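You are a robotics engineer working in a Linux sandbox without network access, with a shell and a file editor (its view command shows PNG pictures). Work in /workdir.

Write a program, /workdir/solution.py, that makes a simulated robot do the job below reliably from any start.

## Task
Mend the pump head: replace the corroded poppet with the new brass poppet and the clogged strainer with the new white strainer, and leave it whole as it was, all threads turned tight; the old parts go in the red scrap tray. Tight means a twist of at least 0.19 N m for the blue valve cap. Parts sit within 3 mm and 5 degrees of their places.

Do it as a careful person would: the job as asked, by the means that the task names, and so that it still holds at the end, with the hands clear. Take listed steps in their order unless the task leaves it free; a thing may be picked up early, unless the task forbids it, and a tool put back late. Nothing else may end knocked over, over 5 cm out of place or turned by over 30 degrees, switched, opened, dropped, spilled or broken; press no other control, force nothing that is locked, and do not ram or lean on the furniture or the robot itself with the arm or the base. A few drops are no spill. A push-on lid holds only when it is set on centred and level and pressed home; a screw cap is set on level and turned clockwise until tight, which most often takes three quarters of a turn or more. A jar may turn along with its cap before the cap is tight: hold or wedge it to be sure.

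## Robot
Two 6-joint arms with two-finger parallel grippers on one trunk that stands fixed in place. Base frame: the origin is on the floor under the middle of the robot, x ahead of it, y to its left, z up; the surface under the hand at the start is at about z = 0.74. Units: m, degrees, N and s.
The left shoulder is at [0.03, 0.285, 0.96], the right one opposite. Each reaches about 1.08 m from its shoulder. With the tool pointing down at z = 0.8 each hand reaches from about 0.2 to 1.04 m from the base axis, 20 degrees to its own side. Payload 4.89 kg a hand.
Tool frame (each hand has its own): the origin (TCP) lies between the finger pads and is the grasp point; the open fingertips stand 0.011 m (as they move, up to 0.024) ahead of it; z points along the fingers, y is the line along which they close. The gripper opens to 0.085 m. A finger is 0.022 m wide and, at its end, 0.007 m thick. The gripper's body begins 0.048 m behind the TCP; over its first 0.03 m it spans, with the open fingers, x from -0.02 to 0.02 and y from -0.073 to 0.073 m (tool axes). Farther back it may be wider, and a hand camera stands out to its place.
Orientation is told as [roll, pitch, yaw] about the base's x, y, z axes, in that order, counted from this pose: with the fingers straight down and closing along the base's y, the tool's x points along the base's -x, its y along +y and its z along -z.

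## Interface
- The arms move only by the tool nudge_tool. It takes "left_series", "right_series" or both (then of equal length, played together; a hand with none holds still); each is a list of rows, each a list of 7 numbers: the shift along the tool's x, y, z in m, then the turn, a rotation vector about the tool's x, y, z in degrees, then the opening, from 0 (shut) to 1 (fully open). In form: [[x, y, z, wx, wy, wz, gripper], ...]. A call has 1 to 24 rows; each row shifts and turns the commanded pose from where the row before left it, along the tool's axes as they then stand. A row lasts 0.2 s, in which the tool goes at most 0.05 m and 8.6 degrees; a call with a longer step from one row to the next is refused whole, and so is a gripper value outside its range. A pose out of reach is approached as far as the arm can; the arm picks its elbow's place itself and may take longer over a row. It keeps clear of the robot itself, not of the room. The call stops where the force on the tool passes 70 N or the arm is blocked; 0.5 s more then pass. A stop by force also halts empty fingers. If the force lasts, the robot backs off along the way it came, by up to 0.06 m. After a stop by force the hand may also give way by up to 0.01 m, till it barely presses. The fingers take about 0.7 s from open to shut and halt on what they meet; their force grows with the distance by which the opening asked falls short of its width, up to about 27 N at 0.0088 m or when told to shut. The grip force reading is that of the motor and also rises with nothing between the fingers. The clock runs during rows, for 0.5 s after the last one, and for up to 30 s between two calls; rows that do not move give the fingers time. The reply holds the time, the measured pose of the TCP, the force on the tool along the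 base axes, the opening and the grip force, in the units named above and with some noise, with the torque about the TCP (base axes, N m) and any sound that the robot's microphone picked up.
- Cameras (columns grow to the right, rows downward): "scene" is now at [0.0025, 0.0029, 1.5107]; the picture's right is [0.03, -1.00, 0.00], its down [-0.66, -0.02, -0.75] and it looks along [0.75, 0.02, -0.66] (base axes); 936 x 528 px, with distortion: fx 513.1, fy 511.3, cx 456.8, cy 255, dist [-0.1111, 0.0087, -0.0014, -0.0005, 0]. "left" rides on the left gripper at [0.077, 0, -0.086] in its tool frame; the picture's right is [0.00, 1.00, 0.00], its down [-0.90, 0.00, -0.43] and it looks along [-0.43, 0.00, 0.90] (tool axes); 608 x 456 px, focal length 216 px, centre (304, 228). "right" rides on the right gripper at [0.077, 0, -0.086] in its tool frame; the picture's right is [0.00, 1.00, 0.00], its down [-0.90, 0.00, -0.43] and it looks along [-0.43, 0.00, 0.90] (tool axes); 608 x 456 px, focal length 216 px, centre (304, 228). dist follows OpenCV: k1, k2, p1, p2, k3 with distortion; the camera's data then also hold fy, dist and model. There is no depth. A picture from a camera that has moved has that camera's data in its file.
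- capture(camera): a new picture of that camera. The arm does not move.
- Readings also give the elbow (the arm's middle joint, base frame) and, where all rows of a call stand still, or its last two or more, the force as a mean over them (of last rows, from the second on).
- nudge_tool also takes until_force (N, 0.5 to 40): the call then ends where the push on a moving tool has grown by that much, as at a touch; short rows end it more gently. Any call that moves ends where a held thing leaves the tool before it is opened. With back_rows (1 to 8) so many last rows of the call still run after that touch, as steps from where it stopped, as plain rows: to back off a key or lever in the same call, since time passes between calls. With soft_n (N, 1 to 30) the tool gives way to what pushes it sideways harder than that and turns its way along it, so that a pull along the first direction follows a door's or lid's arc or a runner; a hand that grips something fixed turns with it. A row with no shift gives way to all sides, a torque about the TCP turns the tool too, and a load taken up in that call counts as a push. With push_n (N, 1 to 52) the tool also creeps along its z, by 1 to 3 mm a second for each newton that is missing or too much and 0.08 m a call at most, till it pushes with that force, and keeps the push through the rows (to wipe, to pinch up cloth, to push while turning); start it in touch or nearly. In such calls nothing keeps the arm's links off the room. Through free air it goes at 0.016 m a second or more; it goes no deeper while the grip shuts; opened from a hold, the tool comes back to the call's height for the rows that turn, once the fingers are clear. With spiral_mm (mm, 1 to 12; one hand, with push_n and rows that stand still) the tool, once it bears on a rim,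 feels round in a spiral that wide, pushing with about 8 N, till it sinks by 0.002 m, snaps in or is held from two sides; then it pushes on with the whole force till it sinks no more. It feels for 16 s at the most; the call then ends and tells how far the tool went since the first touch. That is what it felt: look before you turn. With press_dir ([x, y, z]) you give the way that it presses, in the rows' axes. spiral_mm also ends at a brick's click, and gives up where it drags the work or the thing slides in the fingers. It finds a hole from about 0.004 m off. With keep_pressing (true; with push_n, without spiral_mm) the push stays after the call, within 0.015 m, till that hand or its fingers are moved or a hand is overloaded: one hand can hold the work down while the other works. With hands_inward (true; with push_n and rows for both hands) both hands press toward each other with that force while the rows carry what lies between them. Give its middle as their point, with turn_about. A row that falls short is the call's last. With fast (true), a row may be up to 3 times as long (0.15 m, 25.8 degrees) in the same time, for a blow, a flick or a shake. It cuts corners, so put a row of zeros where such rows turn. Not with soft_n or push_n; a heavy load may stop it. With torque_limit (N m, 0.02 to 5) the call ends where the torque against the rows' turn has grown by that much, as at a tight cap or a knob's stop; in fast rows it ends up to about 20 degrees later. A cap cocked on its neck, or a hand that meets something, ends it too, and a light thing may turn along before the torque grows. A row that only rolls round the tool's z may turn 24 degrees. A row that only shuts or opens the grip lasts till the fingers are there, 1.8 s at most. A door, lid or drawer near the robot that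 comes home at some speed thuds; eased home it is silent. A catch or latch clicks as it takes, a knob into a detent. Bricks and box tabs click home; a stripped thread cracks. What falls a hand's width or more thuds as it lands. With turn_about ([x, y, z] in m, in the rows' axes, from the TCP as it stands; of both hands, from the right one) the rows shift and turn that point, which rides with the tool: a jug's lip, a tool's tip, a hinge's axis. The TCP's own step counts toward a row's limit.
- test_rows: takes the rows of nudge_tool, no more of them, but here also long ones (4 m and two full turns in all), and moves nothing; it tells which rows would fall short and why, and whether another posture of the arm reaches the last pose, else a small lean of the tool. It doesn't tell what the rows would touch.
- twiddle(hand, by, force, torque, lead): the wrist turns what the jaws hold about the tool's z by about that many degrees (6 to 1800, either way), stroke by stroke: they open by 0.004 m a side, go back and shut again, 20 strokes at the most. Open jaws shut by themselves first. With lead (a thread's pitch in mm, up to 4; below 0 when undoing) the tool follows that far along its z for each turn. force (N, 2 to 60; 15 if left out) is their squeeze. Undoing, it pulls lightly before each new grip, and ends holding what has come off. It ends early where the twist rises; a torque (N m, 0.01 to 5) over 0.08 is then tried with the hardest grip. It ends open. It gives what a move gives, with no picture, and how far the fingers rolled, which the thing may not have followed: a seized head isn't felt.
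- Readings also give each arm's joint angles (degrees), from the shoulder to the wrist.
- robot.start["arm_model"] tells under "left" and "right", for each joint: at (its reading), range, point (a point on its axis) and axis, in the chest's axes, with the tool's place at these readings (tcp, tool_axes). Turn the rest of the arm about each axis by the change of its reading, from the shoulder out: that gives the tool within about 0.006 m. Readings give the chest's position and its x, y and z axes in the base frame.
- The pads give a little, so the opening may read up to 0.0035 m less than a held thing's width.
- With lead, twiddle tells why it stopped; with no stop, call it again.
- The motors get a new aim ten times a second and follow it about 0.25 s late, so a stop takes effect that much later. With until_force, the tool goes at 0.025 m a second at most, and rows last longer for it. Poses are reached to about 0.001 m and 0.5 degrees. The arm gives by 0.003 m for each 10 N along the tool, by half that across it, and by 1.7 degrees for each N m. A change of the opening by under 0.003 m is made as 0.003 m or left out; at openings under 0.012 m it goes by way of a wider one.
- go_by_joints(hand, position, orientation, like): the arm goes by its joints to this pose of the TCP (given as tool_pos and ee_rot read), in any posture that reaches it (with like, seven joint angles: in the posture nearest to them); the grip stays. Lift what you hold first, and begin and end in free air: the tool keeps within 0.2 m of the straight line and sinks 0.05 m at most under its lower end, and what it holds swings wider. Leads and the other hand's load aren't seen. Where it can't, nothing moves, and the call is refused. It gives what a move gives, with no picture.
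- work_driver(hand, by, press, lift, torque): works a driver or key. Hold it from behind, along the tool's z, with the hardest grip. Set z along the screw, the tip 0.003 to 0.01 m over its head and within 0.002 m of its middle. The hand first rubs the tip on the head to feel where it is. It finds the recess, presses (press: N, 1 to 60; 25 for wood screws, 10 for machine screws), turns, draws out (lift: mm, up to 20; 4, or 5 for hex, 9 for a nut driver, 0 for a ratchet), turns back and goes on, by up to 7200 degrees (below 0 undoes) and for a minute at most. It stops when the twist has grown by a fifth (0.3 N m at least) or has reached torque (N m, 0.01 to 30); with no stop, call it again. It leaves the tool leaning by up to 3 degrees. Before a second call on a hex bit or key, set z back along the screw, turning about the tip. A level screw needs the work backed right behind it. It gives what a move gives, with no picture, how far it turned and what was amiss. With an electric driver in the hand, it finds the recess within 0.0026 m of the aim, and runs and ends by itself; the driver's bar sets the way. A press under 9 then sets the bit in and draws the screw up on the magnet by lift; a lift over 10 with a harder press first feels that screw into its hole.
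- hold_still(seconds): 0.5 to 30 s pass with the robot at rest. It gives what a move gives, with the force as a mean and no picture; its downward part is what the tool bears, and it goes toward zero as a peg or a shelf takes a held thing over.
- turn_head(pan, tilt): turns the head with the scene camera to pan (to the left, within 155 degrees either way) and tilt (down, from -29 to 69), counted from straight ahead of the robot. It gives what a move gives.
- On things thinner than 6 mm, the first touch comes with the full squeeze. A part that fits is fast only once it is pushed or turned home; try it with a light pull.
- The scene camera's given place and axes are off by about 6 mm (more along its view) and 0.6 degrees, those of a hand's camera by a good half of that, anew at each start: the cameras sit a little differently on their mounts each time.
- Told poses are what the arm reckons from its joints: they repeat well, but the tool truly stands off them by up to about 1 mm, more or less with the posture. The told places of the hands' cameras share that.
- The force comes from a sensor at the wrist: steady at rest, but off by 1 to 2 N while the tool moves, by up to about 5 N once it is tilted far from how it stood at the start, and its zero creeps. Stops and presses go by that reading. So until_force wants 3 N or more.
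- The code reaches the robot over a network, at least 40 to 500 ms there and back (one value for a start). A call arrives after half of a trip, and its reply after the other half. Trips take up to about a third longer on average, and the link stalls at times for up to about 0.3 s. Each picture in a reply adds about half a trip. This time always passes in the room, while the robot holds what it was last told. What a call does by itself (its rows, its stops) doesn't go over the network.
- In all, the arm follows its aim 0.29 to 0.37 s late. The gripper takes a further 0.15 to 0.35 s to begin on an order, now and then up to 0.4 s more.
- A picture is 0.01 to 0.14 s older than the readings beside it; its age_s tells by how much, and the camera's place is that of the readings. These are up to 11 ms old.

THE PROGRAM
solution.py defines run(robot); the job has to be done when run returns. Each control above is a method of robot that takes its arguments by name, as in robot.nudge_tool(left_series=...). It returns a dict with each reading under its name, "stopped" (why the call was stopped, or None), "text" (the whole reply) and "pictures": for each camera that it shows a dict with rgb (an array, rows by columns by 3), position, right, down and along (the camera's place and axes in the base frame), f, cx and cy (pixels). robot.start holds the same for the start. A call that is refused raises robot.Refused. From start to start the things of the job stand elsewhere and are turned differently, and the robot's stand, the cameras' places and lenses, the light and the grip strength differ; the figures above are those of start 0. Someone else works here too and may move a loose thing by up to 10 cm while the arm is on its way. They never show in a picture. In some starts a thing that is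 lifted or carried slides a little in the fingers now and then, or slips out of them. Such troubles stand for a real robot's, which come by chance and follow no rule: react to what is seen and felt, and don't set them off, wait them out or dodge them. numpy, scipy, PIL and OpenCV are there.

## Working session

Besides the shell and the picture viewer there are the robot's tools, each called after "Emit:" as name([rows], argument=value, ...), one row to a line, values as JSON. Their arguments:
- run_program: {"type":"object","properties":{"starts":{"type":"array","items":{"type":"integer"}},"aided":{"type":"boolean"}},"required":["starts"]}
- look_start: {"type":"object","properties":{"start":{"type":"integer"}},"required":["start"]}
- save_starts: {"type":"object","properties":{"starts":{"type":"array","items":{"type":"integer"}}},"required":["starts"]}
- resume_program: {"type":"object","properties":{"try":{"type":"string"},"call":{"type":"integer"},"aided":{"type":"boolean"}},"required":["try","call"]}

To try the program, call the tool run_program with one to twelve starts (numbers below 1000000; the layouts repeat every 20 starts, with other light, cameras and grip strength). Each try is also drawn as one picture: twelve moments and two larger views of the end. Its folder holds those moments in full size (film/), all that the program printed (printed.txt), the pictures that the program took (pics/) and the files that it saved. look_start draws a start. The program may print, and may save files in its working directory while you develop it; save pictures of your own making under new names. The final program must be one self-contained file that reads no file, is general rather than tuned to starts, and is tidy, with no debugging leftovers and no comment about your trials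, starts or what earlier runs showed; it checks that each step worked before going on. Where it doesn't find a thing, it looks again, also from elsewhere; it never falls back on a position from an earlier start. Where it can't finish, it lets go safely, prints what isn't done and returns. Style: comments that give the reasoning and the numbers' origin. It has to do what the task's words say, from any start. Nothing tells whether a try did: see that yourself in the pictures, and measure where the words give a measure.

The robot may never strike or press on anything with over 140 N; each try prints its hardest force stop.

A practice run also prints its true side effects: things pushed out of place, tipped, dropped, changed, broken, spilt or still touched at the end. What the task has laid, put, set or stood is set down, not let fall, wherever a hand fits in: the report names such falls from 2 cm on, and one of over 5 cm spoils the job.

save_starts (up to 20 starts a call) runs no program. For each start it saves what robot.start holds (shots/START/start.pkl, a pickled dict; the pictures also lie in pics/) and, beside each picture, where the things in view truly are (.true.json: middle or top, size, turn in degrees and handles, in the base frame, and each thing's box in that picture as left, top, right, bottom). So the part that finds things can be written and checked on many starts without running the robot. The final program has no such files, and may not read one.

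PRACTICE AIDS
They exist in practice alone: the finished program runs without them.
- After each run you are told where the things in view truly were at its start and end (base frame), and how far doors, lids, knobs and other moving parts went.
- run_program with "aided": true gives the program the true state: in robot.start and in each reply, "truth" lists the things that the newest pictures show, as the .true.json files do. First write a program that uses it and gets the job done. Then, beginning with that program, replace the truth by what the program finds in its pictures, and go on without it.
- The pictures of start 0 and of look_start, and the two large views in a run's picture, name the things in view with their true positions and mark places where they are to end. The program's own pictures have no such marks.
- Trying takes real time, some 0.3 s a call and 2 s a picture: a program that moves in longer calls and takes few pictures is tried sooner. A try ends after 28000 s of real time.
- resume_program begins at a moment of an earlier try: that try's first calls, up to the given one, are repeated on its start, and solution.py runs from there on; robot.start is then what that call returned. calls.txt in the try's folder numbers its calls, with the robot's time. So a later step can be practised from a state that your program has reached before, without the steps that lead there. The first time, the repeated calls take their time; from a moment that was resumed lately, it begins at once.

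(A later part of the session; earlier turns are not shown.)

```bash
cd /workdir; ls; ls runs | tail -30; wc -l dev/sol.py; sed -n 1,420p dev/sol.py
```

```text
__pycache__
dev
pics
runs
shots
solution.py
start0
017_start2
017_start3
017_start6
018_start40
018_start41
018_start42
018_start43
018_start44
018_start45
018_start46
018_start47
018_start48
018_start49
018_start50
018_start51
019_start10
019_start3
019_start7
020_start11
020_start21
020_start25
020_start4
020_start52
020_start53
020_start54
020_start55
020_start56
020_start57
020_start58
020_start59
1224 dev/sol.py
"""Mend the pump head.

Under its blue cap the pump holds the strainer, and inside that a spring on the
stem of the poppet.  The program unscrews the cap, takes these three out, puts
the two old parts in the scrap tray, fits the new poppet, the spring and the
new strainer, and screws the cap tight.

Things are found by laying their known outline and colour over a picture.  A
loose thing may be moved at any time, so it is looked at again right before it
is gripped.  Whether a part is held, seated or tight is felt: by the opening of
the fingers, by the height at which something is touched, and by the torque.

Units are m, degrees and N; positions are in the base frame unless noted.
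Sizes of the parts and of the pump are measured on them; those of the gripper
and the cameras are the robot's own figures.
"""
import itertools

import cv2
import numpy as np
from scipy.spatial.transform import Rotation

UP = np.array([0.0, 0.0, 1.0])
STANDING = [(0, 0)]         # the one attitude (heading, tilt) of an upright round part
BENCH = 0.74                # height of the bench top
PUMP_TALL = 0.165           # from the bench to the top of the tight cap
WELL = 0.053                # from the top of the tight cap down to the floor of the well
NECK = 0.010                # from that floor up to the rim of the neck
TRAY_FLOOR = 0.004          # over the bench
MOVED = 0.13                # how far to look for a thing that someone may have moved by 0.1
WORKPLACE = (0.25, 0.6)     # the bench reaches this far in x and y from the pump, at least
PITCH = 0.002               # of the cap's thread, which is three turns long

FULL = 0.085                # widest opening of the fingers
STROKE = (-140.0, 150.0)    # yaws between which the wrist turns, 10 or more short of its stops
MARGIN = 0.012              # room kept to everything while travelling
HOVER = 0.06                # looks are taken from this far over the grip: above any part
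TOUCH = 4.0                 # a touch, safely over the 3 N that the wrist can tell
SLIDE = 0.028               # a part can't have slid farther down the pads and still be held
TIGHT = 0.33                # N m: the 0.19 asked for, and ample allowance for the wrist's error

CAMERA = np.array([0.077, 0.0, -0.086])     # the hand camera's nominal place, tool frame
CAMERA_AXES = np.array([[0.0, 1.0, 0.0], [-0.9022, 0.0, -0.4313], [-0.4313, 0.0, 0.9022]])


class Stuck(Exception):
    """The job can't go on."""


class Slipped(Exception):
    """What was held has left the fingers."""


# ---------------------------------------------------------------- geometry

def grid(*axes):
    """Every combination of the given values, one in each row."""
    return np.stack(np.meshgrid(*axes), -1).reshape(-1, len(axes)).astype(float)


def unit(vectors):
    return vectors / np.maximum(np.linalg.norm(vectors, axis=-1, keepdims=True), 1e-9)


def apart(a, b):
    """Distance as seen from above."""
    return np.hypot(a[..., 0] - b[..., 0], a[..., 1] - b[..., 1])


def heading(angle):
    """The level direction at this angle from the base's x."""
    angle = np.radians(angle)
    return np.stack([np.cos(angle), np.sin(angle), np.zeros_like(angle)], -1)


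def wrap(angle):
    return (angle + 180) % 360 - 180


def from_rpy(rpy):
    """The tool's axes, as columns, from the robot's roll, pitch and yaw."""
    return Rotation.from_euler('xyz', rpy, degrees=True).as_matrix() @ np.diag([-1.0, 1.0, -1.0])


def tool_axes(yaw=0.0, lean=0.0):
    """Fingers down, leant about their closing line (over 0 lowers the camera), then yawed."""
    return from_rpy([0.0, -lean, yaw])


def yaw_lean(rot):
    yaw = np.degrees(np.arctan2(-rot[0, 1], rot[1, 1]))
    return yaw, np.degrees(np.arctan2(rot[:, 2] @ heading(yaw), -rot[2, 2]))


def tip_reach(opening):
    """How far the fingertips stand ahead of the TCP: their linkage swings in an arc."""
    return 0.024 - 0.013 * (opening / FULL) ** 2.6


def clear_of(width):
    """The opening with which a part is approached and left: 12 mm to spare on each side."""
    return min(FULL, width + 0.024)


def gaps(balls, blocks):
    """For each ball (x, y, z, radius) the gap to the nearest of the blocks, which stand on the floor.

    A block is (x, y, heading, half length, half width, rounding, height of its top).
    """
    offset = balls[:, None, :2] - blocks[:, :2]
    local = (offset[..., 0] + 1j * offset[..., 1]) * np.exp(-1j * np.radians(blocks[:, 2]))
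    beside = np.hypot(np.maximum(abs(local.real) - blocks[:, 3], 0),
                      np.maximum(abs(local.imag) - blocks[:, 4], 0)) - blocks[:, 5]
    above = balls[:, 2:3] - blocks[:, 6]
    return np.hypot(np.maximum(beside, 0), np.maximum(above, 0)).min(1) - balls[:, 3]


def room(balls, blocks):
    return gaps(balls, blocks).min()


def climb(score, start, span):
    """Best (score, point) near start, on a grid that shrinks to 1/20 of span."""
    span = np.array(span, float)
    steps = grid(*[np.linspace(-s, s, 5) if s else [0] for s in span])
    for shrink in 0.6 ** np.arange(7):
        points = start + steps * shrink
        scores = score(points)
        start = points[scores.argmax()]
    return scores.max(), start


# ---------------------------------------------------------------- seeing

class View:
    """A picture, prepared for matching, and where it was taken from.

    Pixels are complex numbers: column + 1j * row.
    """

    def __init__(self, picture, place=None, axes=None):
        self.picture = picture
        self.place = np.array(picture['position']) if place is None else place
        self.axes = np.array([picture[k] for k in ('right', 'down', 'along')]) if axes is None else axes
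        rgb = picture['rgb'].astype(np.float32)

        # Edges: the squared gradient keeps an edge's direction and drops its sign.  Divided by
        # the contrast around it, it is alike in shadow and light; the 5 keeps the grain down.
        smooth = cv2.GaussianBlur(rgb, (0, 0), 1.3)
        slope = (cv2.Scharr(smooth, -1, 1, 0) + 1j * cv2.Scharr(smooth, -1, 0, 1)) / 32
        edges = (slope ** 2).sum(2) / (cv2.GaussianBlur((abs(slope) ** 2).sum(2), (0, 0), 3) + 5)
        edges /= np.sqrt(np.maximum(abs(edges), 1e-6))
        self.edges = np.dstack([edges.real, edges.imag]).astype(np.float32)

        # Busy: near 1 where fine detail is well over the 1.5 % of the bench's own mottling.
        fine, coarse = (cv2.GaussianBlur(rgb.mean(2), (0, 0), blur) for blur in (0.8, 2))
        detail = cv2.GaussianBlur((fine - coarse) ** 2, (0, 0), 1.2) / (coarse + 40) ** 2
        self.busy = detail / (detail + 0.015 ** 2)

        # Tint: log(red / green) and log(blue / green), less the cast that the grey bench shows.
        log = np.log(cv2.GaussianBlur(rgb, (0, 0), 0.8) + 8)
        self.tint = log[..., [0, 2]] - log[..., [1]]
        bench = self.pixels(grid(np.arange(0.6, 1.0, 0.01), np.arange(-0.6, 0.6, 0.01), [BENCH]))
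        lit = bench[self.sample(rgb, bench).min(1) > 45]
        if len(lit):
            self.tint -= np.median(self.sample(self.tint, lit), 0)

    def pixels(self, points):
        local = (points - self.place) @ self.axes.T
        depth = np.maximum(local[..., 2], 0.01)
        x, y = local[..., 0] / depth, local[..., 1] / depth
        if 'dist' in self.picture:
            k1, k2, p1, p2, k3 = self.picture['dist']
            r2 = np.minimum(x * x + y * y, 2)       # far outside the picture the model folds back
            bulge = 1 + r2 * (k1 + r2 * (k2 + r2 * k3))
            x, y = (x * bulge + 2 * p1 * x * y + p2 * (r2 + 2 * x * x),
                    y * bulge + 2 * p2 * x * y + p1 * (r2 + 2 * y * y))
        f, cx, cy = (self.picture[k] for k in ('f', 'cx', 'cy'))
        return cx - 0.5 + f * x + 1j * (cy - 0.5 + self.picture.get('fy', f) * y)

    def shows(self, points, blocks=()):
        """Which points are in the picture, and hidden neither by the gripper nor by the blocks."""
        rows, columns = self.busy.shape
        px = self.pixels(points)
        shown = (px.real > 0) & (px.real < columns) & (px.imag > 0) & (px.imag < rows)
        if 'dist' not in self.picture:      # a hand camera: the gripper is a wedge below the middle
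            slope = (px - (columns + 1j * rows) / 2) / self.picture['f']
            shown &= (slope.imag < 0.15) | (abs(slope.real) > 0.3 + 1.1 * slope.imag)
        if len(blocks):
            for rise in (0, 0.015, 0.03, 0.05, 0.075, 0.1, 0.14, 0.19):     # up the lines of sight
                sight = self.place - points[shown]
                on_sight = points[shown] + sight * np.minimum(rise / sight[:, 2:], 1)
                shown[shown] = gaps(np.c_[on_sight, np.zeros(len(sight))], blocks) > 0
        return shown

    @staticmethod
    def sample(image, px):
        """The image's values at these pixels; 0 outside it."""
        chunks = np.array_split(px.reshape(len(px), -1), 1 + len(px) // 30000)  # OpenCV's limit
        values = [cv2.remap(image, c.real.astype(np.float32), c.imag.astype(np.float32),
                            cv2.INTER_LINEAR) for c in chunks]
        return np.concatenate(values).reshape(px.shape + image.shape[2:])

    def follows(self, lines):
        """How well edges follow the lines [guess, line, point, xyz]: 0 by chance, 1 well."""
        px = self.pixels(lines)
        step = np.diff(px, axis=-1)
        edges = self.sample(self.edges, px[..., 1:] - step / 2)
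        length = np.maximum(abs(step), 1e-6)
        across = -step ** 2 / length
        return (edges[..., 0] * across.real + edges[..., 1] * across.imag).sum((1, 2)) / length.sum((1, 2))

    def likeness(self, points, tint):
        """How well the points [guess, point, xyz] have the tint (two means, two spreads)."""
        off = (self.sample(self.tint, self.pixels(points)) - tint[:2]) / tint[2:]
        return np.exp(-0.5 * (off ** 2).sum(-1)).mean(1)


def camera_place(picture):
    """(score, place in the tool frame) of a hand camera, from the fully open fingertips.

    The camera sits some 3 mm off its nominal place, more than the fits allow.  Its turn is off
    too, but that matters little near the fingertips, where the parts are measured.
    """
    inner, outer = FULL / 2, FULL / 2 + 0.007
    edges = [((0.011, outer, 0.001), (0.011, outer, 0.006)),            # the back of the finger
             ((0.0098, inner + 0.001, 0.0098), (0.0098, outer - 0.001, 0.0098)),    # its round corner
             ((0.007, inner, 0.011), (-0.007, inner, 0.011)),           # the end of the pad
             ((-0.011, inner, 0.007), (-0.011, inner, -0.007)),         # its far side
             ((-0.011, inner, -0.007), (-0.011, inner, -0.020))]
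    finger = np.array([np.linspace(a, b, 9) for a, b in edges])
    fingers = np.concatenate([finger, finger * [1, -1, 1]])
    view = View(picture, CAMERA, CAMERA_AXES)
    # Shifts are counted across and along the line of sight, as the latter shows least.
    sight = unit(-CAMERA)
    ways = np.array([[0, 1, 0], np.cross(sight, [0, 1, 0]), sight])

    def score(shifts):
        return view.follows(fingers - (shifts @ ways)[:, None, None])

    steps = np.linspace(-0.009, 0.009, 19)
    shifts = grid(steps, steps, steps[::3])
    best, shift = climb(score, shifts[score(shifts).argmax()], [0.001, 0.001, 0.003])
    return best, CAMERA + shift @ ways


class Thing:
    """Something to be found.  Its pose is (x, y, height of what it rests on, heading, tilt)."""

    step = 0.004        # of the search grid; a match fades over about as much
    pose = None

    def note(self, pose):
        self.pose = pose

    def find(self, view, points, attitudes):
        """The best (score, pose) near these points, in one of the attitudes (heading, tilt)."""
        if not len(points):
            return 0.0, None
        if len(attitudes) > 1:      # two seconds' worth of points: the likeliest, if there are more
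            points = points[np.argsort(-self.promise(view, points))[:4500]]
        poses = np.concatenate([np.c_[points, np.tile(attitude, (len(points), 1))] for attitude in attitudes])
        scores = np.concatenate([self.score(view, some, 5)
                                 for some in np.array_split(poses, 1 + len(poses) // 3000)])
        span = [self.step, self.step, 0, 10 if len(attitudes) > 1 else 0, 0]
        fits = []
        for _ in range(5):          # the coarse grid may rank the true peak below a few others
            pose = poses[scores.argmax()]
            fits.append(climb(lambda some: self.score(view, some, 11), pose, span))
            scores[(apart(poses, pose) < 2 * self.step) & (abs(wrap(poses[:, 3] - pose[3])) < 40)] = -1
        return max(fits, key=lambda fit: fit[0])

    def around(self, centre, reach):
        """The search grid on the bench, up to reach (one value, or x and y) from centre."""
        x, y = (np.arange(-r, r + 1e-6, self.step) for r in np.broadcast_to(reach, 2))
        return grid(centre[0] + x, centre[1] + y, [BENCH])


class Fixture(Thing):
    """The tray or the leaflet: a four-cornered outline, and the blocks to keep clear of."""

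    step = 0.008
    attitudes = [(angle, 0) for angle in range(-42, 43, 6)]

    def __init__(self, name, corners, tint, blocks, enough):
        self.name, self.corners, self.enough = name, np.array(corners), enough
        self.tint, self.own_blocks = np.array(tint), np.array(blocks)

    @staticmethod
    def placed(points, poses):
        """Points [point, xyz] of its own frame, at each of the poses."""
        turned = (points[:, 0] + 1j * points[:, 1]) * np.exp(1j * np.radians(poses[:, 3:4]))
        heights = np.broadcast_to(points[:, 2], turned.shape)
        return poses[:, None, :3] + np.stack([turned.real, turned.imag, heights], -1)

    def promise(self, view, points):
        middle = self.corners.mean(0)
        return view.likeness(points[:, None] + (self.corners + middle) / 2, self.tint)

    def score(self, view, poses, count):
        rim = np.linspace(self.corners, np.roll(self.corners, 1, 0), 2 * count, axis=1).reshape(-1, 3)
        lines = self.placed(rim, poses).reshape(len(poses), 4, -1, 3)
        inside = self.placed(0.9 * rim[::2] + 0.1 * rim.mean(0), poses)
        return view.follows(lines) * np.sqrt(view.likeness(inside, self.tint))

    def blocks(self):
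        middles = self.placed(self.own_blocks, self.pose[None])[0]
        return [(x, y, self.pose[3], half_x, half_y, 0, top)
                for (x, y, top), (half_x, half_y) in zip(middles, self.own_blocks[:, 3:])]


class Part(Thing):
    """A round part: cylinders (radius, from, to) along its axis, counted from its foot."""

    def __init__(self, name, cylinders, tint, enough, width, hold, seat, hollow=False):
        self.name, self.cylinders, self.tint = name, cylinders, np.array(tint)
        self.enough = enough    # the score from which a match is believed
        self.width = width      # between the pads
        self.hold = hold        # the TCP's height over its foot when it is gripped standing
        self.seat = seat        # the height of its foot over the floor of the pump's well
        self.hollow = hollow    # whether its foot is open and its top shut
        self.radius, self.height = cylinders[0][0], cylinders[-1][2]
        self.plain = len(cylinders) == 1    # its outline is the same end for end
        # How it may have fallen.  A poppet's thin end droops by 10 degrees.
        self.fallen = ([(angle, 90) for angle in range(0, 180, 15)] + [(0, 180)] if self.plain
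                       else [(angle, 100) for angle in range(0, 360, 15)])
        self.fell = False       # whether it may have fallen over at some time
        self.doubtful = False   # whether its ends may have been mistaken since
        self.place = None       # 'pump', 'bench', 'tray' or 'hand'; None if unknown

    @property
    def lying(self):
        return 45 < self.pose[4] < 135

    def ends(self, poses):
        """The foot and the axis at these poses."""
        tilt = np.radians(poses[..., 4:])
        level = heading(poses[..., 3]) * np.sin(tilt)
        raised = self.radius * np.sin(tilt) + self.height * (poses[..., 4:] > 135)
        return poses[..., :3] + UP * raised - level * self.height / 2, level + UP * np.cos(tilt)

    def swapped(self, pose):
        """The pose at which a plain part shows the same outline, end for end."""
        x, y = pose[:2] + self.ends(pose)[1][:2] * self.cylinders[0][1]
        return np.array([x, y, pose[2], pose[3] + 180, 180 - pose[4]])

    def note(self, pose):
        """A plain part's top is taken to be where it was; failing that, toward the robot."""
        if self.pose is not None:
            before, now = self.ends(self.pose)[1], self.ends(pose)[1]
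            if abs(before @ now) < 0.7:
                self.fell, self.doubtful = True, self.hollow
            if self.plain and (before - [0.1, 0, 0]) @ now < 0:
                pose = self.swapped(pose)
        self.pose = pose

    def lose(self, near, axis=UP):
        """All that is known of the part is that it should be about there, and so turned."""
        angles = np.arctan2([axis[1], np.hypot(*axis[:2])], [axis[0], axis[2]])
        self.place, self.pose = None, np.array([*near[:2], BENCH, *np.degrees(angles)])

    def span(self, rot):
        """How wide it is between fingers that close along the y of rot."""
        return self.height if abs(self.ends(self.pose)[1] @ rot[:, 1]) > 0.7 else self.width

    def rings(self, view, poses):
        """For each pose the camera's distance from the axis, its height along it, and a function
        that gives points by radius, height and angle (0 toward the camera)."""
        foot, axis = self.ends(poses)
        along = ((view.place - foot) * axis).sum(1, keepdims=True)
        beside = view.place - foot - along * axis
        front = unit(beside)
        side = np.cross(axis, front)

        def points(radius, height, angle):
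            return (foot[:, None] + np.asarray(height)[..., None] * axis[:, None]
                    + radius * np.cos(angle)[..., None] * front[:, None]
                    + radius * np.sin(angle)[..., None] * side[:, None])

        return np.linalg.norm(beside, axis=1, keepdims=True), along, points

    def promise(self, view, points):
        middle = points[:, None] + UP * self.radius
        rim = middle + self.radius * heading(np.arange(0, 360, 45))
        return view.likeness(middle, self.tint) * (0.2 + view.sample(view.busy, view.pixels(rim)).mean(1))

    def score(self, view, poses, count):
        distance, along, points = self.rings(view, poses)
        sweep = np.linspace(-1, 1, count)
        lines, skin = [], []
        for radius, low, high in self.cylinders:
            seen = np.arccos(radius / np.maximum(distance, radius))     # half the side that shows
            for end, faces in ((low, along < low), (high, along > high)):
                lines += [points(radius, end, seen * sweep),
                          points(radius, end, np.pi + (np.pi - seen) * sweep * faces)]
            lines += [points(radius, np.linspace(low, high, count), way * seen + 0 * sweep) for way in (-1, 1)]
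            skin += [points(radius, z, np.array([-0.7, 0, 0.7])) for z in np.linspace(low, high, 5)[1:-1]]
        outline = view.follows(np.stack(lines, 1))
        return self.shape(view, poses, outline) * np.sqrt(view.likeness(np.concatenate(skin, 1), self.tint))

    def shape(self, view, poses, outline):
        return outline

    def blocks(self):
        x, y, floor, angle = self.pose[:4]
        if self.lying:
            return [(x, y, angle, self.height / 2, self.radius, 0, floor + 2 * self.radius)]
        return [(x, y, 0, 0, 0, self.radius, floor + self.height)]


class Spring(Part):
    """Bright wire has the bench's grey and a ragged outline, but is busy where the bench is calm."""

    def shape(self, view, poses, outline):
        distance, along, points = self.rings(view, poses)
        sweep = np.linspace(-1, 1, 7)
        turns = view.follows(np.stack([points(0.008, z, sweep) for z in np.linspace(0.003, 0.029, 6)], 1))
        # The more an end faces the camera, the better both edges of its wire show.
        end = np.where(along > self.height / 2, self.height - 0.001, 0.001)
        wire = view.follows(np.stack([points(radius, end, np.linspace(-np.pi, np.pi, 17))
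```

```bash
cd /workdir; sed -n 420,830p dev/sol.py
```

```text
        wire = view.follows(np.stack([points(radius, end, np.linspace(-np.pi, np.pi, 17))
                                      for radius in (0.0068, 0.0095)], 1))
        facing = np.cos(np.arctan2(distance, along - self.height / 2))[:, 0] ** 2

        # It is evenly busy, unlike an edge, and a ring of pixels 4 px clear of its outline is calm.
        coils = np.concatenate([points(0.7 * self.radius, z, np.arange(6) * np.pi / 3)
                                for z in np.linspace(0.008, self.height, 4)], 1)
        foot, axis = self.ends(poses)
        low, high = view.pixels(foot), view.pixels(foot + axis * self.height)
        scale = view.picture['f'] / ((foot + axis * self.height / 2 - view.place) @ view.axes[2])
        out = (1.25 * self.radius * scale + 4) * np.exp(1j * np.angle(high - low))
        fan = out[:, None] * np.exp(0.5j * np.pi * sweep)
        ring = np.c_[high[:, None] + fan, low[:, None] - fan, ((low + high) / 2)[:, None] + fan[:, [0, -1]]]
        inside = view.sample(view.busy, view.pixels(coils))
        busy = inside.mean(1) - inside.std(1) - view.sample(view.busy, ring).mean(1)
        return 0.6 * (busy + outline + 0.8 * facing * (wire - outline)) + 0.1 * turns


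# ---------------------------------------------------------------- moving

class Arm:
    """One arm.  The robot takes relative moves, so the commanded pose is kept track of here."""

    def __init__(self, robot, name):
        self.robot, self.name, self.reply = robot, name, robot.start
        self.side = 1 if name == 'left' else -1
        self.base = np.add(robot.start['arm_model'][name]['point'][0], robot.start['chest position'])
        self.pos, self.rot = self.measured()
        self.gap = FULL
        self.camera = CAMERA
        self.load = self.load_span = None           # the part that it holds, and how wide that is
        self.load_foot = self.load_axis = None      # in the tool frame

    def read(self, key):
        return self.reply[f'{self.name}_{key}']

    def measured(self):
        return np.array(self.read('tool_pos')), from_rpy(self.read('ee_rot'))

    def picture(self):
        return self.robot.capture(camera=self.name)['pictures'][self.name]

    def look(self):
        pos, rot = self.measured()
        return View(self.picture(), pos + rot @ self.camera, CAMERA_AXES @ rot.T)

    def wrist(self, pos, rot):
        """Where the forearm ends at this pose.  The lengths are those of the arm's model: 0.242
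        from the TCP to the last bend, 0.134 across and 0.1 along the plane of the arm."""
        bend = pos - 0.242 * rot[:, 2]
        out = bend - self.base
        swing = np.arctan2(out[1], out[0]) + self.side * np.arcsin(min(1, 0.134 / np.hypot(*out[:2])))
        across = heading(np.degrees(swing) + 90)
        return bend - across * (out @ across) - 0.1 * unit(np.cross(rot[:, 2], across))

    def spare(self, pos, rot):
        """How much farther the arm, 0.817 from shoulder to wrist, could stretch at this pose."""
        return 0.817 - np.linalg.norm(self.wrist(pos, rot) - self.base)

    def balls(self, pos, rot, gap):
        """Balls (x, y, z, radius) that cover the fingers, the gripper, its camera and the wrist."""
        half = gap / 2
        balls = [(0, 0, -0.075, 0.03), (0, 0, -0.11, 0.042), (0, 0, -0.15, 0.042), (0, 0, -0.2, 0.05),
                 (0, 0, -0.25, 0.06), (0.077, 0, -0.095, 0.03)]
        for way in (-1, 1):
            balls += [(0, way * (half + 0.002), tip_reach(gap) - 0.012, 0.012),
                      (0, way * (half + 0.01), -0.015, 0.017),
                      (0, way * (half + 0.06) / 2, -0.04, 0.02), (0, way * 0.053, -0.065, 0.022)]
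        balls = np.array(balls)
        return np.vstack([np.c_[pos + balls[:, :3] @ rot.T, balls[:, 3]], [*self.wrist(pos, rot), 0.065]])

    def load_points(self, pos, rot):
        """The middles and rims of both ends of the held part, as balls without size."""
        angles = np.arange(12)[:, None] * np.pi / 6
        across = unit(np.cross(self.load_axis, [1, 1, 1]))
        rim = np.cos(angles) * across + np.sin(angles) * np.cross(self.load_axis, across)
        points = [self.load_foot + self.load_axis * z + radius * np.vstack([rim, [0, 0, 0]])
                  for radius, z in ((self.load.radius, 0), (self.load.cylinders[-1][0], self.load.height))]
        return np.c_[pos + np.concatenate(points) @ rot.T, np.zeros(26)]

    def send(self, rows, **options):
        """Play rows (shift, turn).  False if they were cut short; Slipped if the load is gone."""
        series = [[*map(float, row), self.gap / FULL] for row in rows]
        self.reply = self.robot.nudge_tool(**{f'{self.name}_series': series}, **options)
        whole = not self.reply['stopped'] and 'out of reach' not in self.reply['text']
        if not whole or 'push_n' in options:
            self.pos, self.rot = self.measured()
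        if self.load and self.read('opening') < self.gap + 0.003:
            raise Slipped
        return whole

    def play(self, poses, **options):
        """One row to each pose (pos, rot) in turn, in calls of at most 24 rows."""
        for first in range(0, len(poses), 24):
            rows = []
            for pos, rot in poses[first:first + 24]:
                turn = Rotation.from_matrix(self.rot.T @ rot).as_rotvec(degrees=True)
                rows.append([*(self.rot.T @ (pos - self.pos)), *turn])
                self.pos, self.rot = pos, rot
            if not self.send(rows, **options):
                return False
        return True

    def go(self, way, step=0.04, **options):
        """Straight from pose to pose, in rows within the robot's limits, then come to rest."""
        poses = [(self.pos, self.rot)]
        for pos, rot in way:
            from_pos, from_rot = poses[-1]
            turn = Rotation.from_matrix(from_rot.T @ rot).as_rotvec(degrees=True)
            count = 1 + int(max(np.linalg.norm(pos - from_pos) / step, np.linalg.norm(turn) / 8))
            poses += [(from_pos + (pos - from_pos) * share,
                       from_rot @ Rotation.from_rotvec(turn * share, degrees=True).as_matrix())
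                      for share in np.arange(1, count + 1) / count]
        return self.play(poses[1:] + poses[-1:], **options)

    def rise(self, by, step=0.015, **options):
        return self.go([(self.pos + UP * by, self.rot)], step, **options)

    def feel_down(self, lowest):
        """Sink slowly.  The TCP's height where something is touched, None if nothing is."""
        if self.rise(lowest - self.pos[2], 0.003, until_force=TOUCH):
            return None
        return self.measured()[0][2]

    def settle(self, pos):
        """Correct the hand's place by its readings, to the half millimetre that the arm allows."""
        for _ in range(3):
            error = pos - self.measured()[0]
            error[abs(error) < 0.00055] = 0
            if not error.any():
                break
            self.go([(self.pos + error, self.rot)])
        self.pos = pos

    def grip(self, gap):
        self.gap = min(max(0.0, gap), FULL)
        self.play([(self.pos, self.rot)])

    def roll_to(self, yaw, pitch=0.0, step=22, **options):
        """Turn about the upright tool's axis, following a right-hand thread of this pitch."""
        by = yaw - yaw_lean(self.rot)[0]
        count = 1 + int(abs(by) / step)
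        poses = [(self.pos + UP * pitch * angle / 360,
                  self.rot @ Rotation.from_euler('z', -angle, degrees=True).as_matrix())
                 for angle in by * np.arange(1, count + 1) / count]
        return self.play(poses + poses[-1:], **options)


# ---------------------------------------------------------------- the job

class Job:
    def __init__(self, robot):
        self.robot = robot
        self.arms = [Arm(robot, 'right'), Arm(robot, 'left')]
        self.main = None        # the arm that works on the pump
        self.well = None        # the middle of the floor of the pump's well
        self.searches = 0       # how many there have been
        self.unseen = []        # blocks where the load touched something on its way down

        # Tints are those of the parts' colours, with spreads that cover shade and shine.  The
        # parts are held near their tops, so that the fingertips stay above the pump's neck.
        strainer = [(0.0197, 0.0005, 0.047)]
        poppet = [(0.0115, 0, 0.009), (0.0058, 0.011, 0.04)]
        self.cap = Part('valve cap', [(0.0283, 0.006, 0.049)], (-0.42, 0.16, 0.22, 0.12), 0.5,
                        width=0.0575, hold=0.036, seat=NECK, hollow=True)
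        self.old_strainer = Part('clogged strainer', strainer, (0.4, -0.3, 0.3, 0.14), 0.5,
                                 width=0.04, hold=0.04, seat=0)
        self.new_strainer = Part('white strainer', strainer, (0, 0, 0.1, 0.1), 0.75,
                                 width=0.04, hold=0.04, seat=0, hollow=True)
        self.spring = Spring('spring', [(0.0092, 0.001, 0.032)], (0, 0, 0.1, 0.1), 0.6,
                             width=0.019, hold=0.031, seat=0.01)
        self.old_poppet = Part('corroded poppet', poppet, (-0.25, -0.2, 0.15, 0.12), 0.4,
                               width=0.012, hold=0.04, seat=0)
        self.new_poppet = Part('brass poppet', poppet, (0.17, -0.55, 0.14, 0.28), 0.4,
                               width=0.012, hold=0.04, seat=0)
        self.parts = [self.cap, self.old_strainer, self.spring, self.old_poppet,
                      self.new_poppet, self.new_strainer]
        for part in self.parts[:4]:
            part.place = 'pump'

        # The tray is 0.12 by 0.17 by 0.035 and stands in the way with its four walls.  The
        # leaflet is a tent 0.193 deep, 0.42 wide and 0.265 high, taken as three steps.
        self.tray = Fixture('scrap tray', grid([-0.059, 0.059], [-0.084, 0.084], [0.035])[[0, 1, 3, 2]],
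                            (0.9, 0, 0.45, 0.15),
                            [(x, 0, 0.035, 0.004, 0.085) for x in (-0.056, 0.056)]
                            + [(0, y, 0.035, 0.06, 0.004) for y in (-0.081, 0.081)], 0.3)
        self.leaflet = Fixture('leaflet', [(-0.095, -0.21, 0), (-0.095, 0.21, 0), (0, 0.21, 0.265), (0, -0.21, 0.265)],
                               (0, 0, 0.2, 0.2),
                               [(0, 0, 0.088 * n, 0.032 * (4 - n), 0.21) for n in (1, 2, 3)], 0.5)

    @property
    def yaw(self):
        """The yaw to look and grip at.  Each search changes it, so that no mistake is just repeated."""
        return (0, 30, -30)[self.searches % 3]

    # ------------------------------------------------------------ keeping clear

    def stack_top(self):
        """The top of what is in the pump.  A part that has gone astray may be resting on that."""
        inside = [part.seat + part.height for part in self.parts if part.place == 'pump']
        astray = [part.height for part in self.parts if part.fell and part.place is None]
        return self.well[2] + max([NECK] + inside) + sum(astray)

    def blocks(self, without=None):
        """All that stands on the bench, as far as it is known."""
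        x, y = self.well[:2]
        blocks = [(x, y, 0, 0, 0, 0.032, self.stack_top()),         # neck
                  (x, y, 0, 0, 0, 0.043, BENCH + 0.075),            # body
                  (x, y, 0, 0.033, 0.092, 0, BENCH + 0.075),        # flanges
                  (x, y, 0, 0.058, 0.102, 0, BENCH + 0.012)]        # plate
        loose = [part for part in self.parts if part.place in ('bench', 'tray') and part is not without]
        for thing in loose + [self.tray, self.leaflet]:
            if thing.pose is not None:
                blocks += thing.blocks()
        return np.array(blocks + self.unseen)

    def travel(self, arm, pos, rot, gap=None):
        """Go there as low as the things on the way allow, so that nothing can fall far."""
        for other in self.arms:
            if other is not arm:
                self.park(other)
        self.cross(arm, pos, rot, arm.gap if gap is None else gap)

    def cross(self, arm, pos, rot, gap):
        blocks = np.vstack([self.blocks(), (0, 0, 0, 2, 2, 0, BENCH)])
        start, end = np.array(yaw_lean(arm.rot)), np.array(yaw_lean(rot))
        count = 1 + int(max(np.linalg.norm(pos - arm.pos) / 0.025, np.linalg.norm(end - start) / 7))
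        points = np.linspace(arm.pos, pos, count + 1)
        rots = [tool_axes(*angles) for angles in np.linspace(start, end, count + 1)]
        floors = np.zeros(count + 1)
        for i, (point, axes) in enumerate(zip(points, rots)):
            for _ in range(80):
                balls = np.vstack([arm.balls(point, axes, width) for width in (gap, arm.gap)])
                if arm.load:    # it may hang lower than it was gripped
                    balls = np.vstack([balls, arm.load_points(point - UP * (SLIDE - MARGIN), axes)])
                if room(balls, blocks) < MARGIN:
                    point[2] = floors[i] = point[2] + 0.003
                elif arm.spare(point, axes) < 0 and 0 < i < count:
                    point += 0.004 * unit((arm.base - point) * [1, 1, 0])
                else:
                    break
        # Rise a step before an obstacle and sink a step after it.
        points[:, 2] = [max(point[2], *floors[max(0, i - 1):i + 2]) for i, point in enumerate(points)]
        arm.gap = gap
        way = list(zip(points, rots))[0 if floors[:2].any() else 1:]
        if floors[-2] and not floors[-1]:
            way.append((pos, rot))
        if not arm.go(way, 0.045) and np.linalg.norm(arm.pos - pos) > 0.02:
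            raise Stuck(f'the {arm.name} arm was held up on its way')

    def park(self, arm):
        """Out of the other arm's and the head camera's way, in front of the bench."""
        home = np.array([0.5, 0.42 * arm.side, 1.0])
        if np.linalg.norm(arm.pos - home) > 0.01:
            if self.well is None:   # nothing is known yet, but the hands begin above everything
                arm.go([(home, tool_axes())])
            else:
                self.cross(arm, home, tool_axes(), arm.gap)

    # ------------------------------------------------------------ looking

    def head_views(self):
        for arm in self.arms:
            self.park(arm)
        for pan in (None, 20, -20):
            if pan is not None:
                self.robot.turn_head(pan=pan, tilt=42)
            yield View(self.robot.capture(camera='scene')['pictures']['scene'])

    def view_over(self, point, yaw=0.0):
        """A look at the bench from 0.2 m over this point, or as near to it as a hand gets."""
        pos, rot = np.array([point[0], point[1], BENCH + 0.2]), tool_axes(yaw)
        arm = max(self.arms, key=lambda arm: arm.spare(pos, rot))
        while arm.spare(pos + UP * 0.02, rot) < 0.005:
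            pos += 0.01 * unit((arm.base - pos) * [1, 1, 0])
        self.travel(arm, pos, rot, FULL)
        return arm.look()

    def views(self, last):
        """Pictures from ever more places, beginning where the thing was last."""
        if last is not None:
            for yaw in (70, -70, 0):
                yield self.view_over(last, yaw)
        yield from itertools.islice(self.head_views(), 1)
        for x, y in grid([0.02, -0.14], [0.45, 0.2, -0.2, -0.45]):
            yield self.view_over(self.well + [x, y, 0])

    def sighting(self, thing, view, centre, reach):
        """The best (score, pose) of a thing up to reach from centre, where nothing else stands."""
        points = thing.around(centre, reach)
        if thing is self.tray:
            return thing.find(view, points[view.shows(points)], thing.attitudes)
        points[self.in_tray(points), 2] += TRAY_FLOOR
        blocks = self.blocks(thing)
        free = gaps(np.c_[points, np.zeros(len(points))], blocks) > thing.radius / 2
        points = points[free & view.shows(points + UP * 0.02, blocks)]
        fit = thing.find(view, points, STANDING)
        if thing.fell or fit[0] < thing.enough:
            fallen = thing.find(view, points, thing.fallen)
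            if fallen[0] > fit[0] + 0.05:       # with its free heading it fits anything that much better
                return fallen
        return fit

    def spot(self, thing, view, centre, reach=MOVED):
        """Look for a thing near centre and note where it is.  False if it isn't seen."""
        score, pose = self.sighting(thing, view, centre, reach)
        if score < thing.enough:
            return False
        thing.note(pose)
        thing.place = 'tray' if self.in_tray(pose) else 'bench'
        return True

    def search(self, thing):
        """Find a thing.  Away from where it was, it has to show at one place in two pictures."""
        last = thing.pose
        self.searches += 1
        if last is not None and self.spot(thing, self.view_over(last, self.yaw), last):
            return
        for view in self.views(last):
            score, pose = self.sighting(thing, view, self.well, WORKPLACE)
            if score > 0.7 * thing.enough and self.spot(thing, self.view_over(pose, 35), pose, 0.03):
                return
        if thing is self.tray or not self.seated(thing):    # it may have fallen into its seat
            raise Stuck(f'the {thing.name} is nowhere to be seen')
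        thing.place = 'pump'

    def in_tray(self, points):
        if self.tray.pose is None:
            return np.zeros(points.shape[:-1], bool)
        offset, angle = points[..., :3] - self.tray.pose[:3], self.tray.pose[3]
        return (abs(offset @ heading(angle)) < 0.053) & (abs(offset @ heading(angle + 90)) < 0.078)

    def find_cameras(self):
        for arm in self.arms:
            self.park(arm)
            # Three backgrounds, as something dark behind a fingertip may spoil one picture.
            fits = []
            for yaw in (25, -25, 0):
                arm.roll_to(yaw)
                fits.append(camera_place(arm.picture()))
            if max(score for score, _ in fits) < 0.7:
                raise Stuck(f'the {arm.name} camera does not show the fingertips')
            arm.camera = np.median([place for _, place in fits], 0)

    def find_pump(self):
        """The pump is found by its cap, the tray and the leaflet by the way."""
        cap, on_pump = self.cap, UP * (PUMP_TALL - self.cap.height)
        for view in self.head_views():
            score, pose = cap.find(view, cap.around((0.82, 0), (0.2, 0.4)) + on_pump, STANDING)
            if score > 0.7:
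                break
        else:
            raise Stuck('the pump is nowhere to be seen')
        self.well = np.array([pose[0], pose[1], BENCH + PUMP_TALL - WELL])
        behind = self.leaflet.around(self.well + [0.3, 0, 0], (0.2, 0.45))
        score, pose = self.leaflet.find(view, behind, self.leaflet.attitudes)
        if score > self.leaflet.enough:
            self.leaflet.pose = pose
        for thing in (self.tray, self.new_poppet, self.new_strainer):
            self.spot(thing, view, self.well, WORKPLACE)

        # The head camera is good to 2 cm only.  A hand looks from well above, then from close by
        # and from three sides, so that what is left of its camera's error cancels.
        close = self.well + UP * (WELL + 0.03)
        self.main = arm = max(self.arms, key=lambda arm: arm.spare(close, tool_axes()) - 0.01 * arm.side)
        fixes = []
        for offset, yaw, reach in (((-0.06, 0, 0.065), 0, 0.06), ((0, 0, 0), -120, 0.012),
                                   ((0, 0, 0), 120, 0.012), ((0, 0, 0), 0, 0.012)):
            self.travel(arm, self.well + UP * (WELL + 0.03) + offset, tool_axes(yaw), FULL)
            view = arm.look()
            score, pose = cap.find(view, cap.around(self.well, reach) + on_pump, STANDING)
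            if score < cap.enough:
                raise Stuck('the cap is not where the head camera saw it')
            if not any(offset):
                fixes.append((pose[:3], arm.rot))
            else:
                self.well[:2] = pose[:2]
        self.well[:2] = np.mean([pos for pos, _ in fixes], 0)[:2]
        arm.camera = arm.camera - np.mean([(pos - self.well) @ rot for pos, rot in fixes], 0) * [1, 1, 0]

        error = self.feel_pump(WELL)
        if error is None:
            raise Stuck('the cap is not at the height where it was seen')
        self.well[2] += error

    def feel_top(self, arm, top, rot):
        """By how much the shut fingers find a top above this point; None if it isn't there."""
        touch = top + UP * tip_reach(0)
        self.travel(arm, touch + UP * 0.016, rot, 0)
        above = np.array([*touch[:2], arm.pos[2]])
        arm.grip(0)
        arm.settle(above)
        height = arm.feel_down(touch[2] - 0.008)
        arm.rise(above[2] - arm.pos[2])
        return None if height is None else height - touch[2]

    def feel_pump(self, height):
        """The same for the pump's topmost part, expected at this height over the well."""
        return self.feel_top(self.main, self.well + UP * height, tool_axes())

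    # ------------------------------------------------------------ taking

    @staticmethod
    def grip_point(part, rot):
        """Where the TCP goes to take a part off the bench."""
        if not part.lying:
            return part.pose[:3] + UP * part.hold
        # Across the middle of its last cylinder, or by its ends; the fingertips just off the bench.
        foot, axis = part.ends(part.pose)
        span = part.span(rot)
        middle = foot + axis * (span / 2 if span == part.height else np.mean(part.cylinders[-1][1:]))
```

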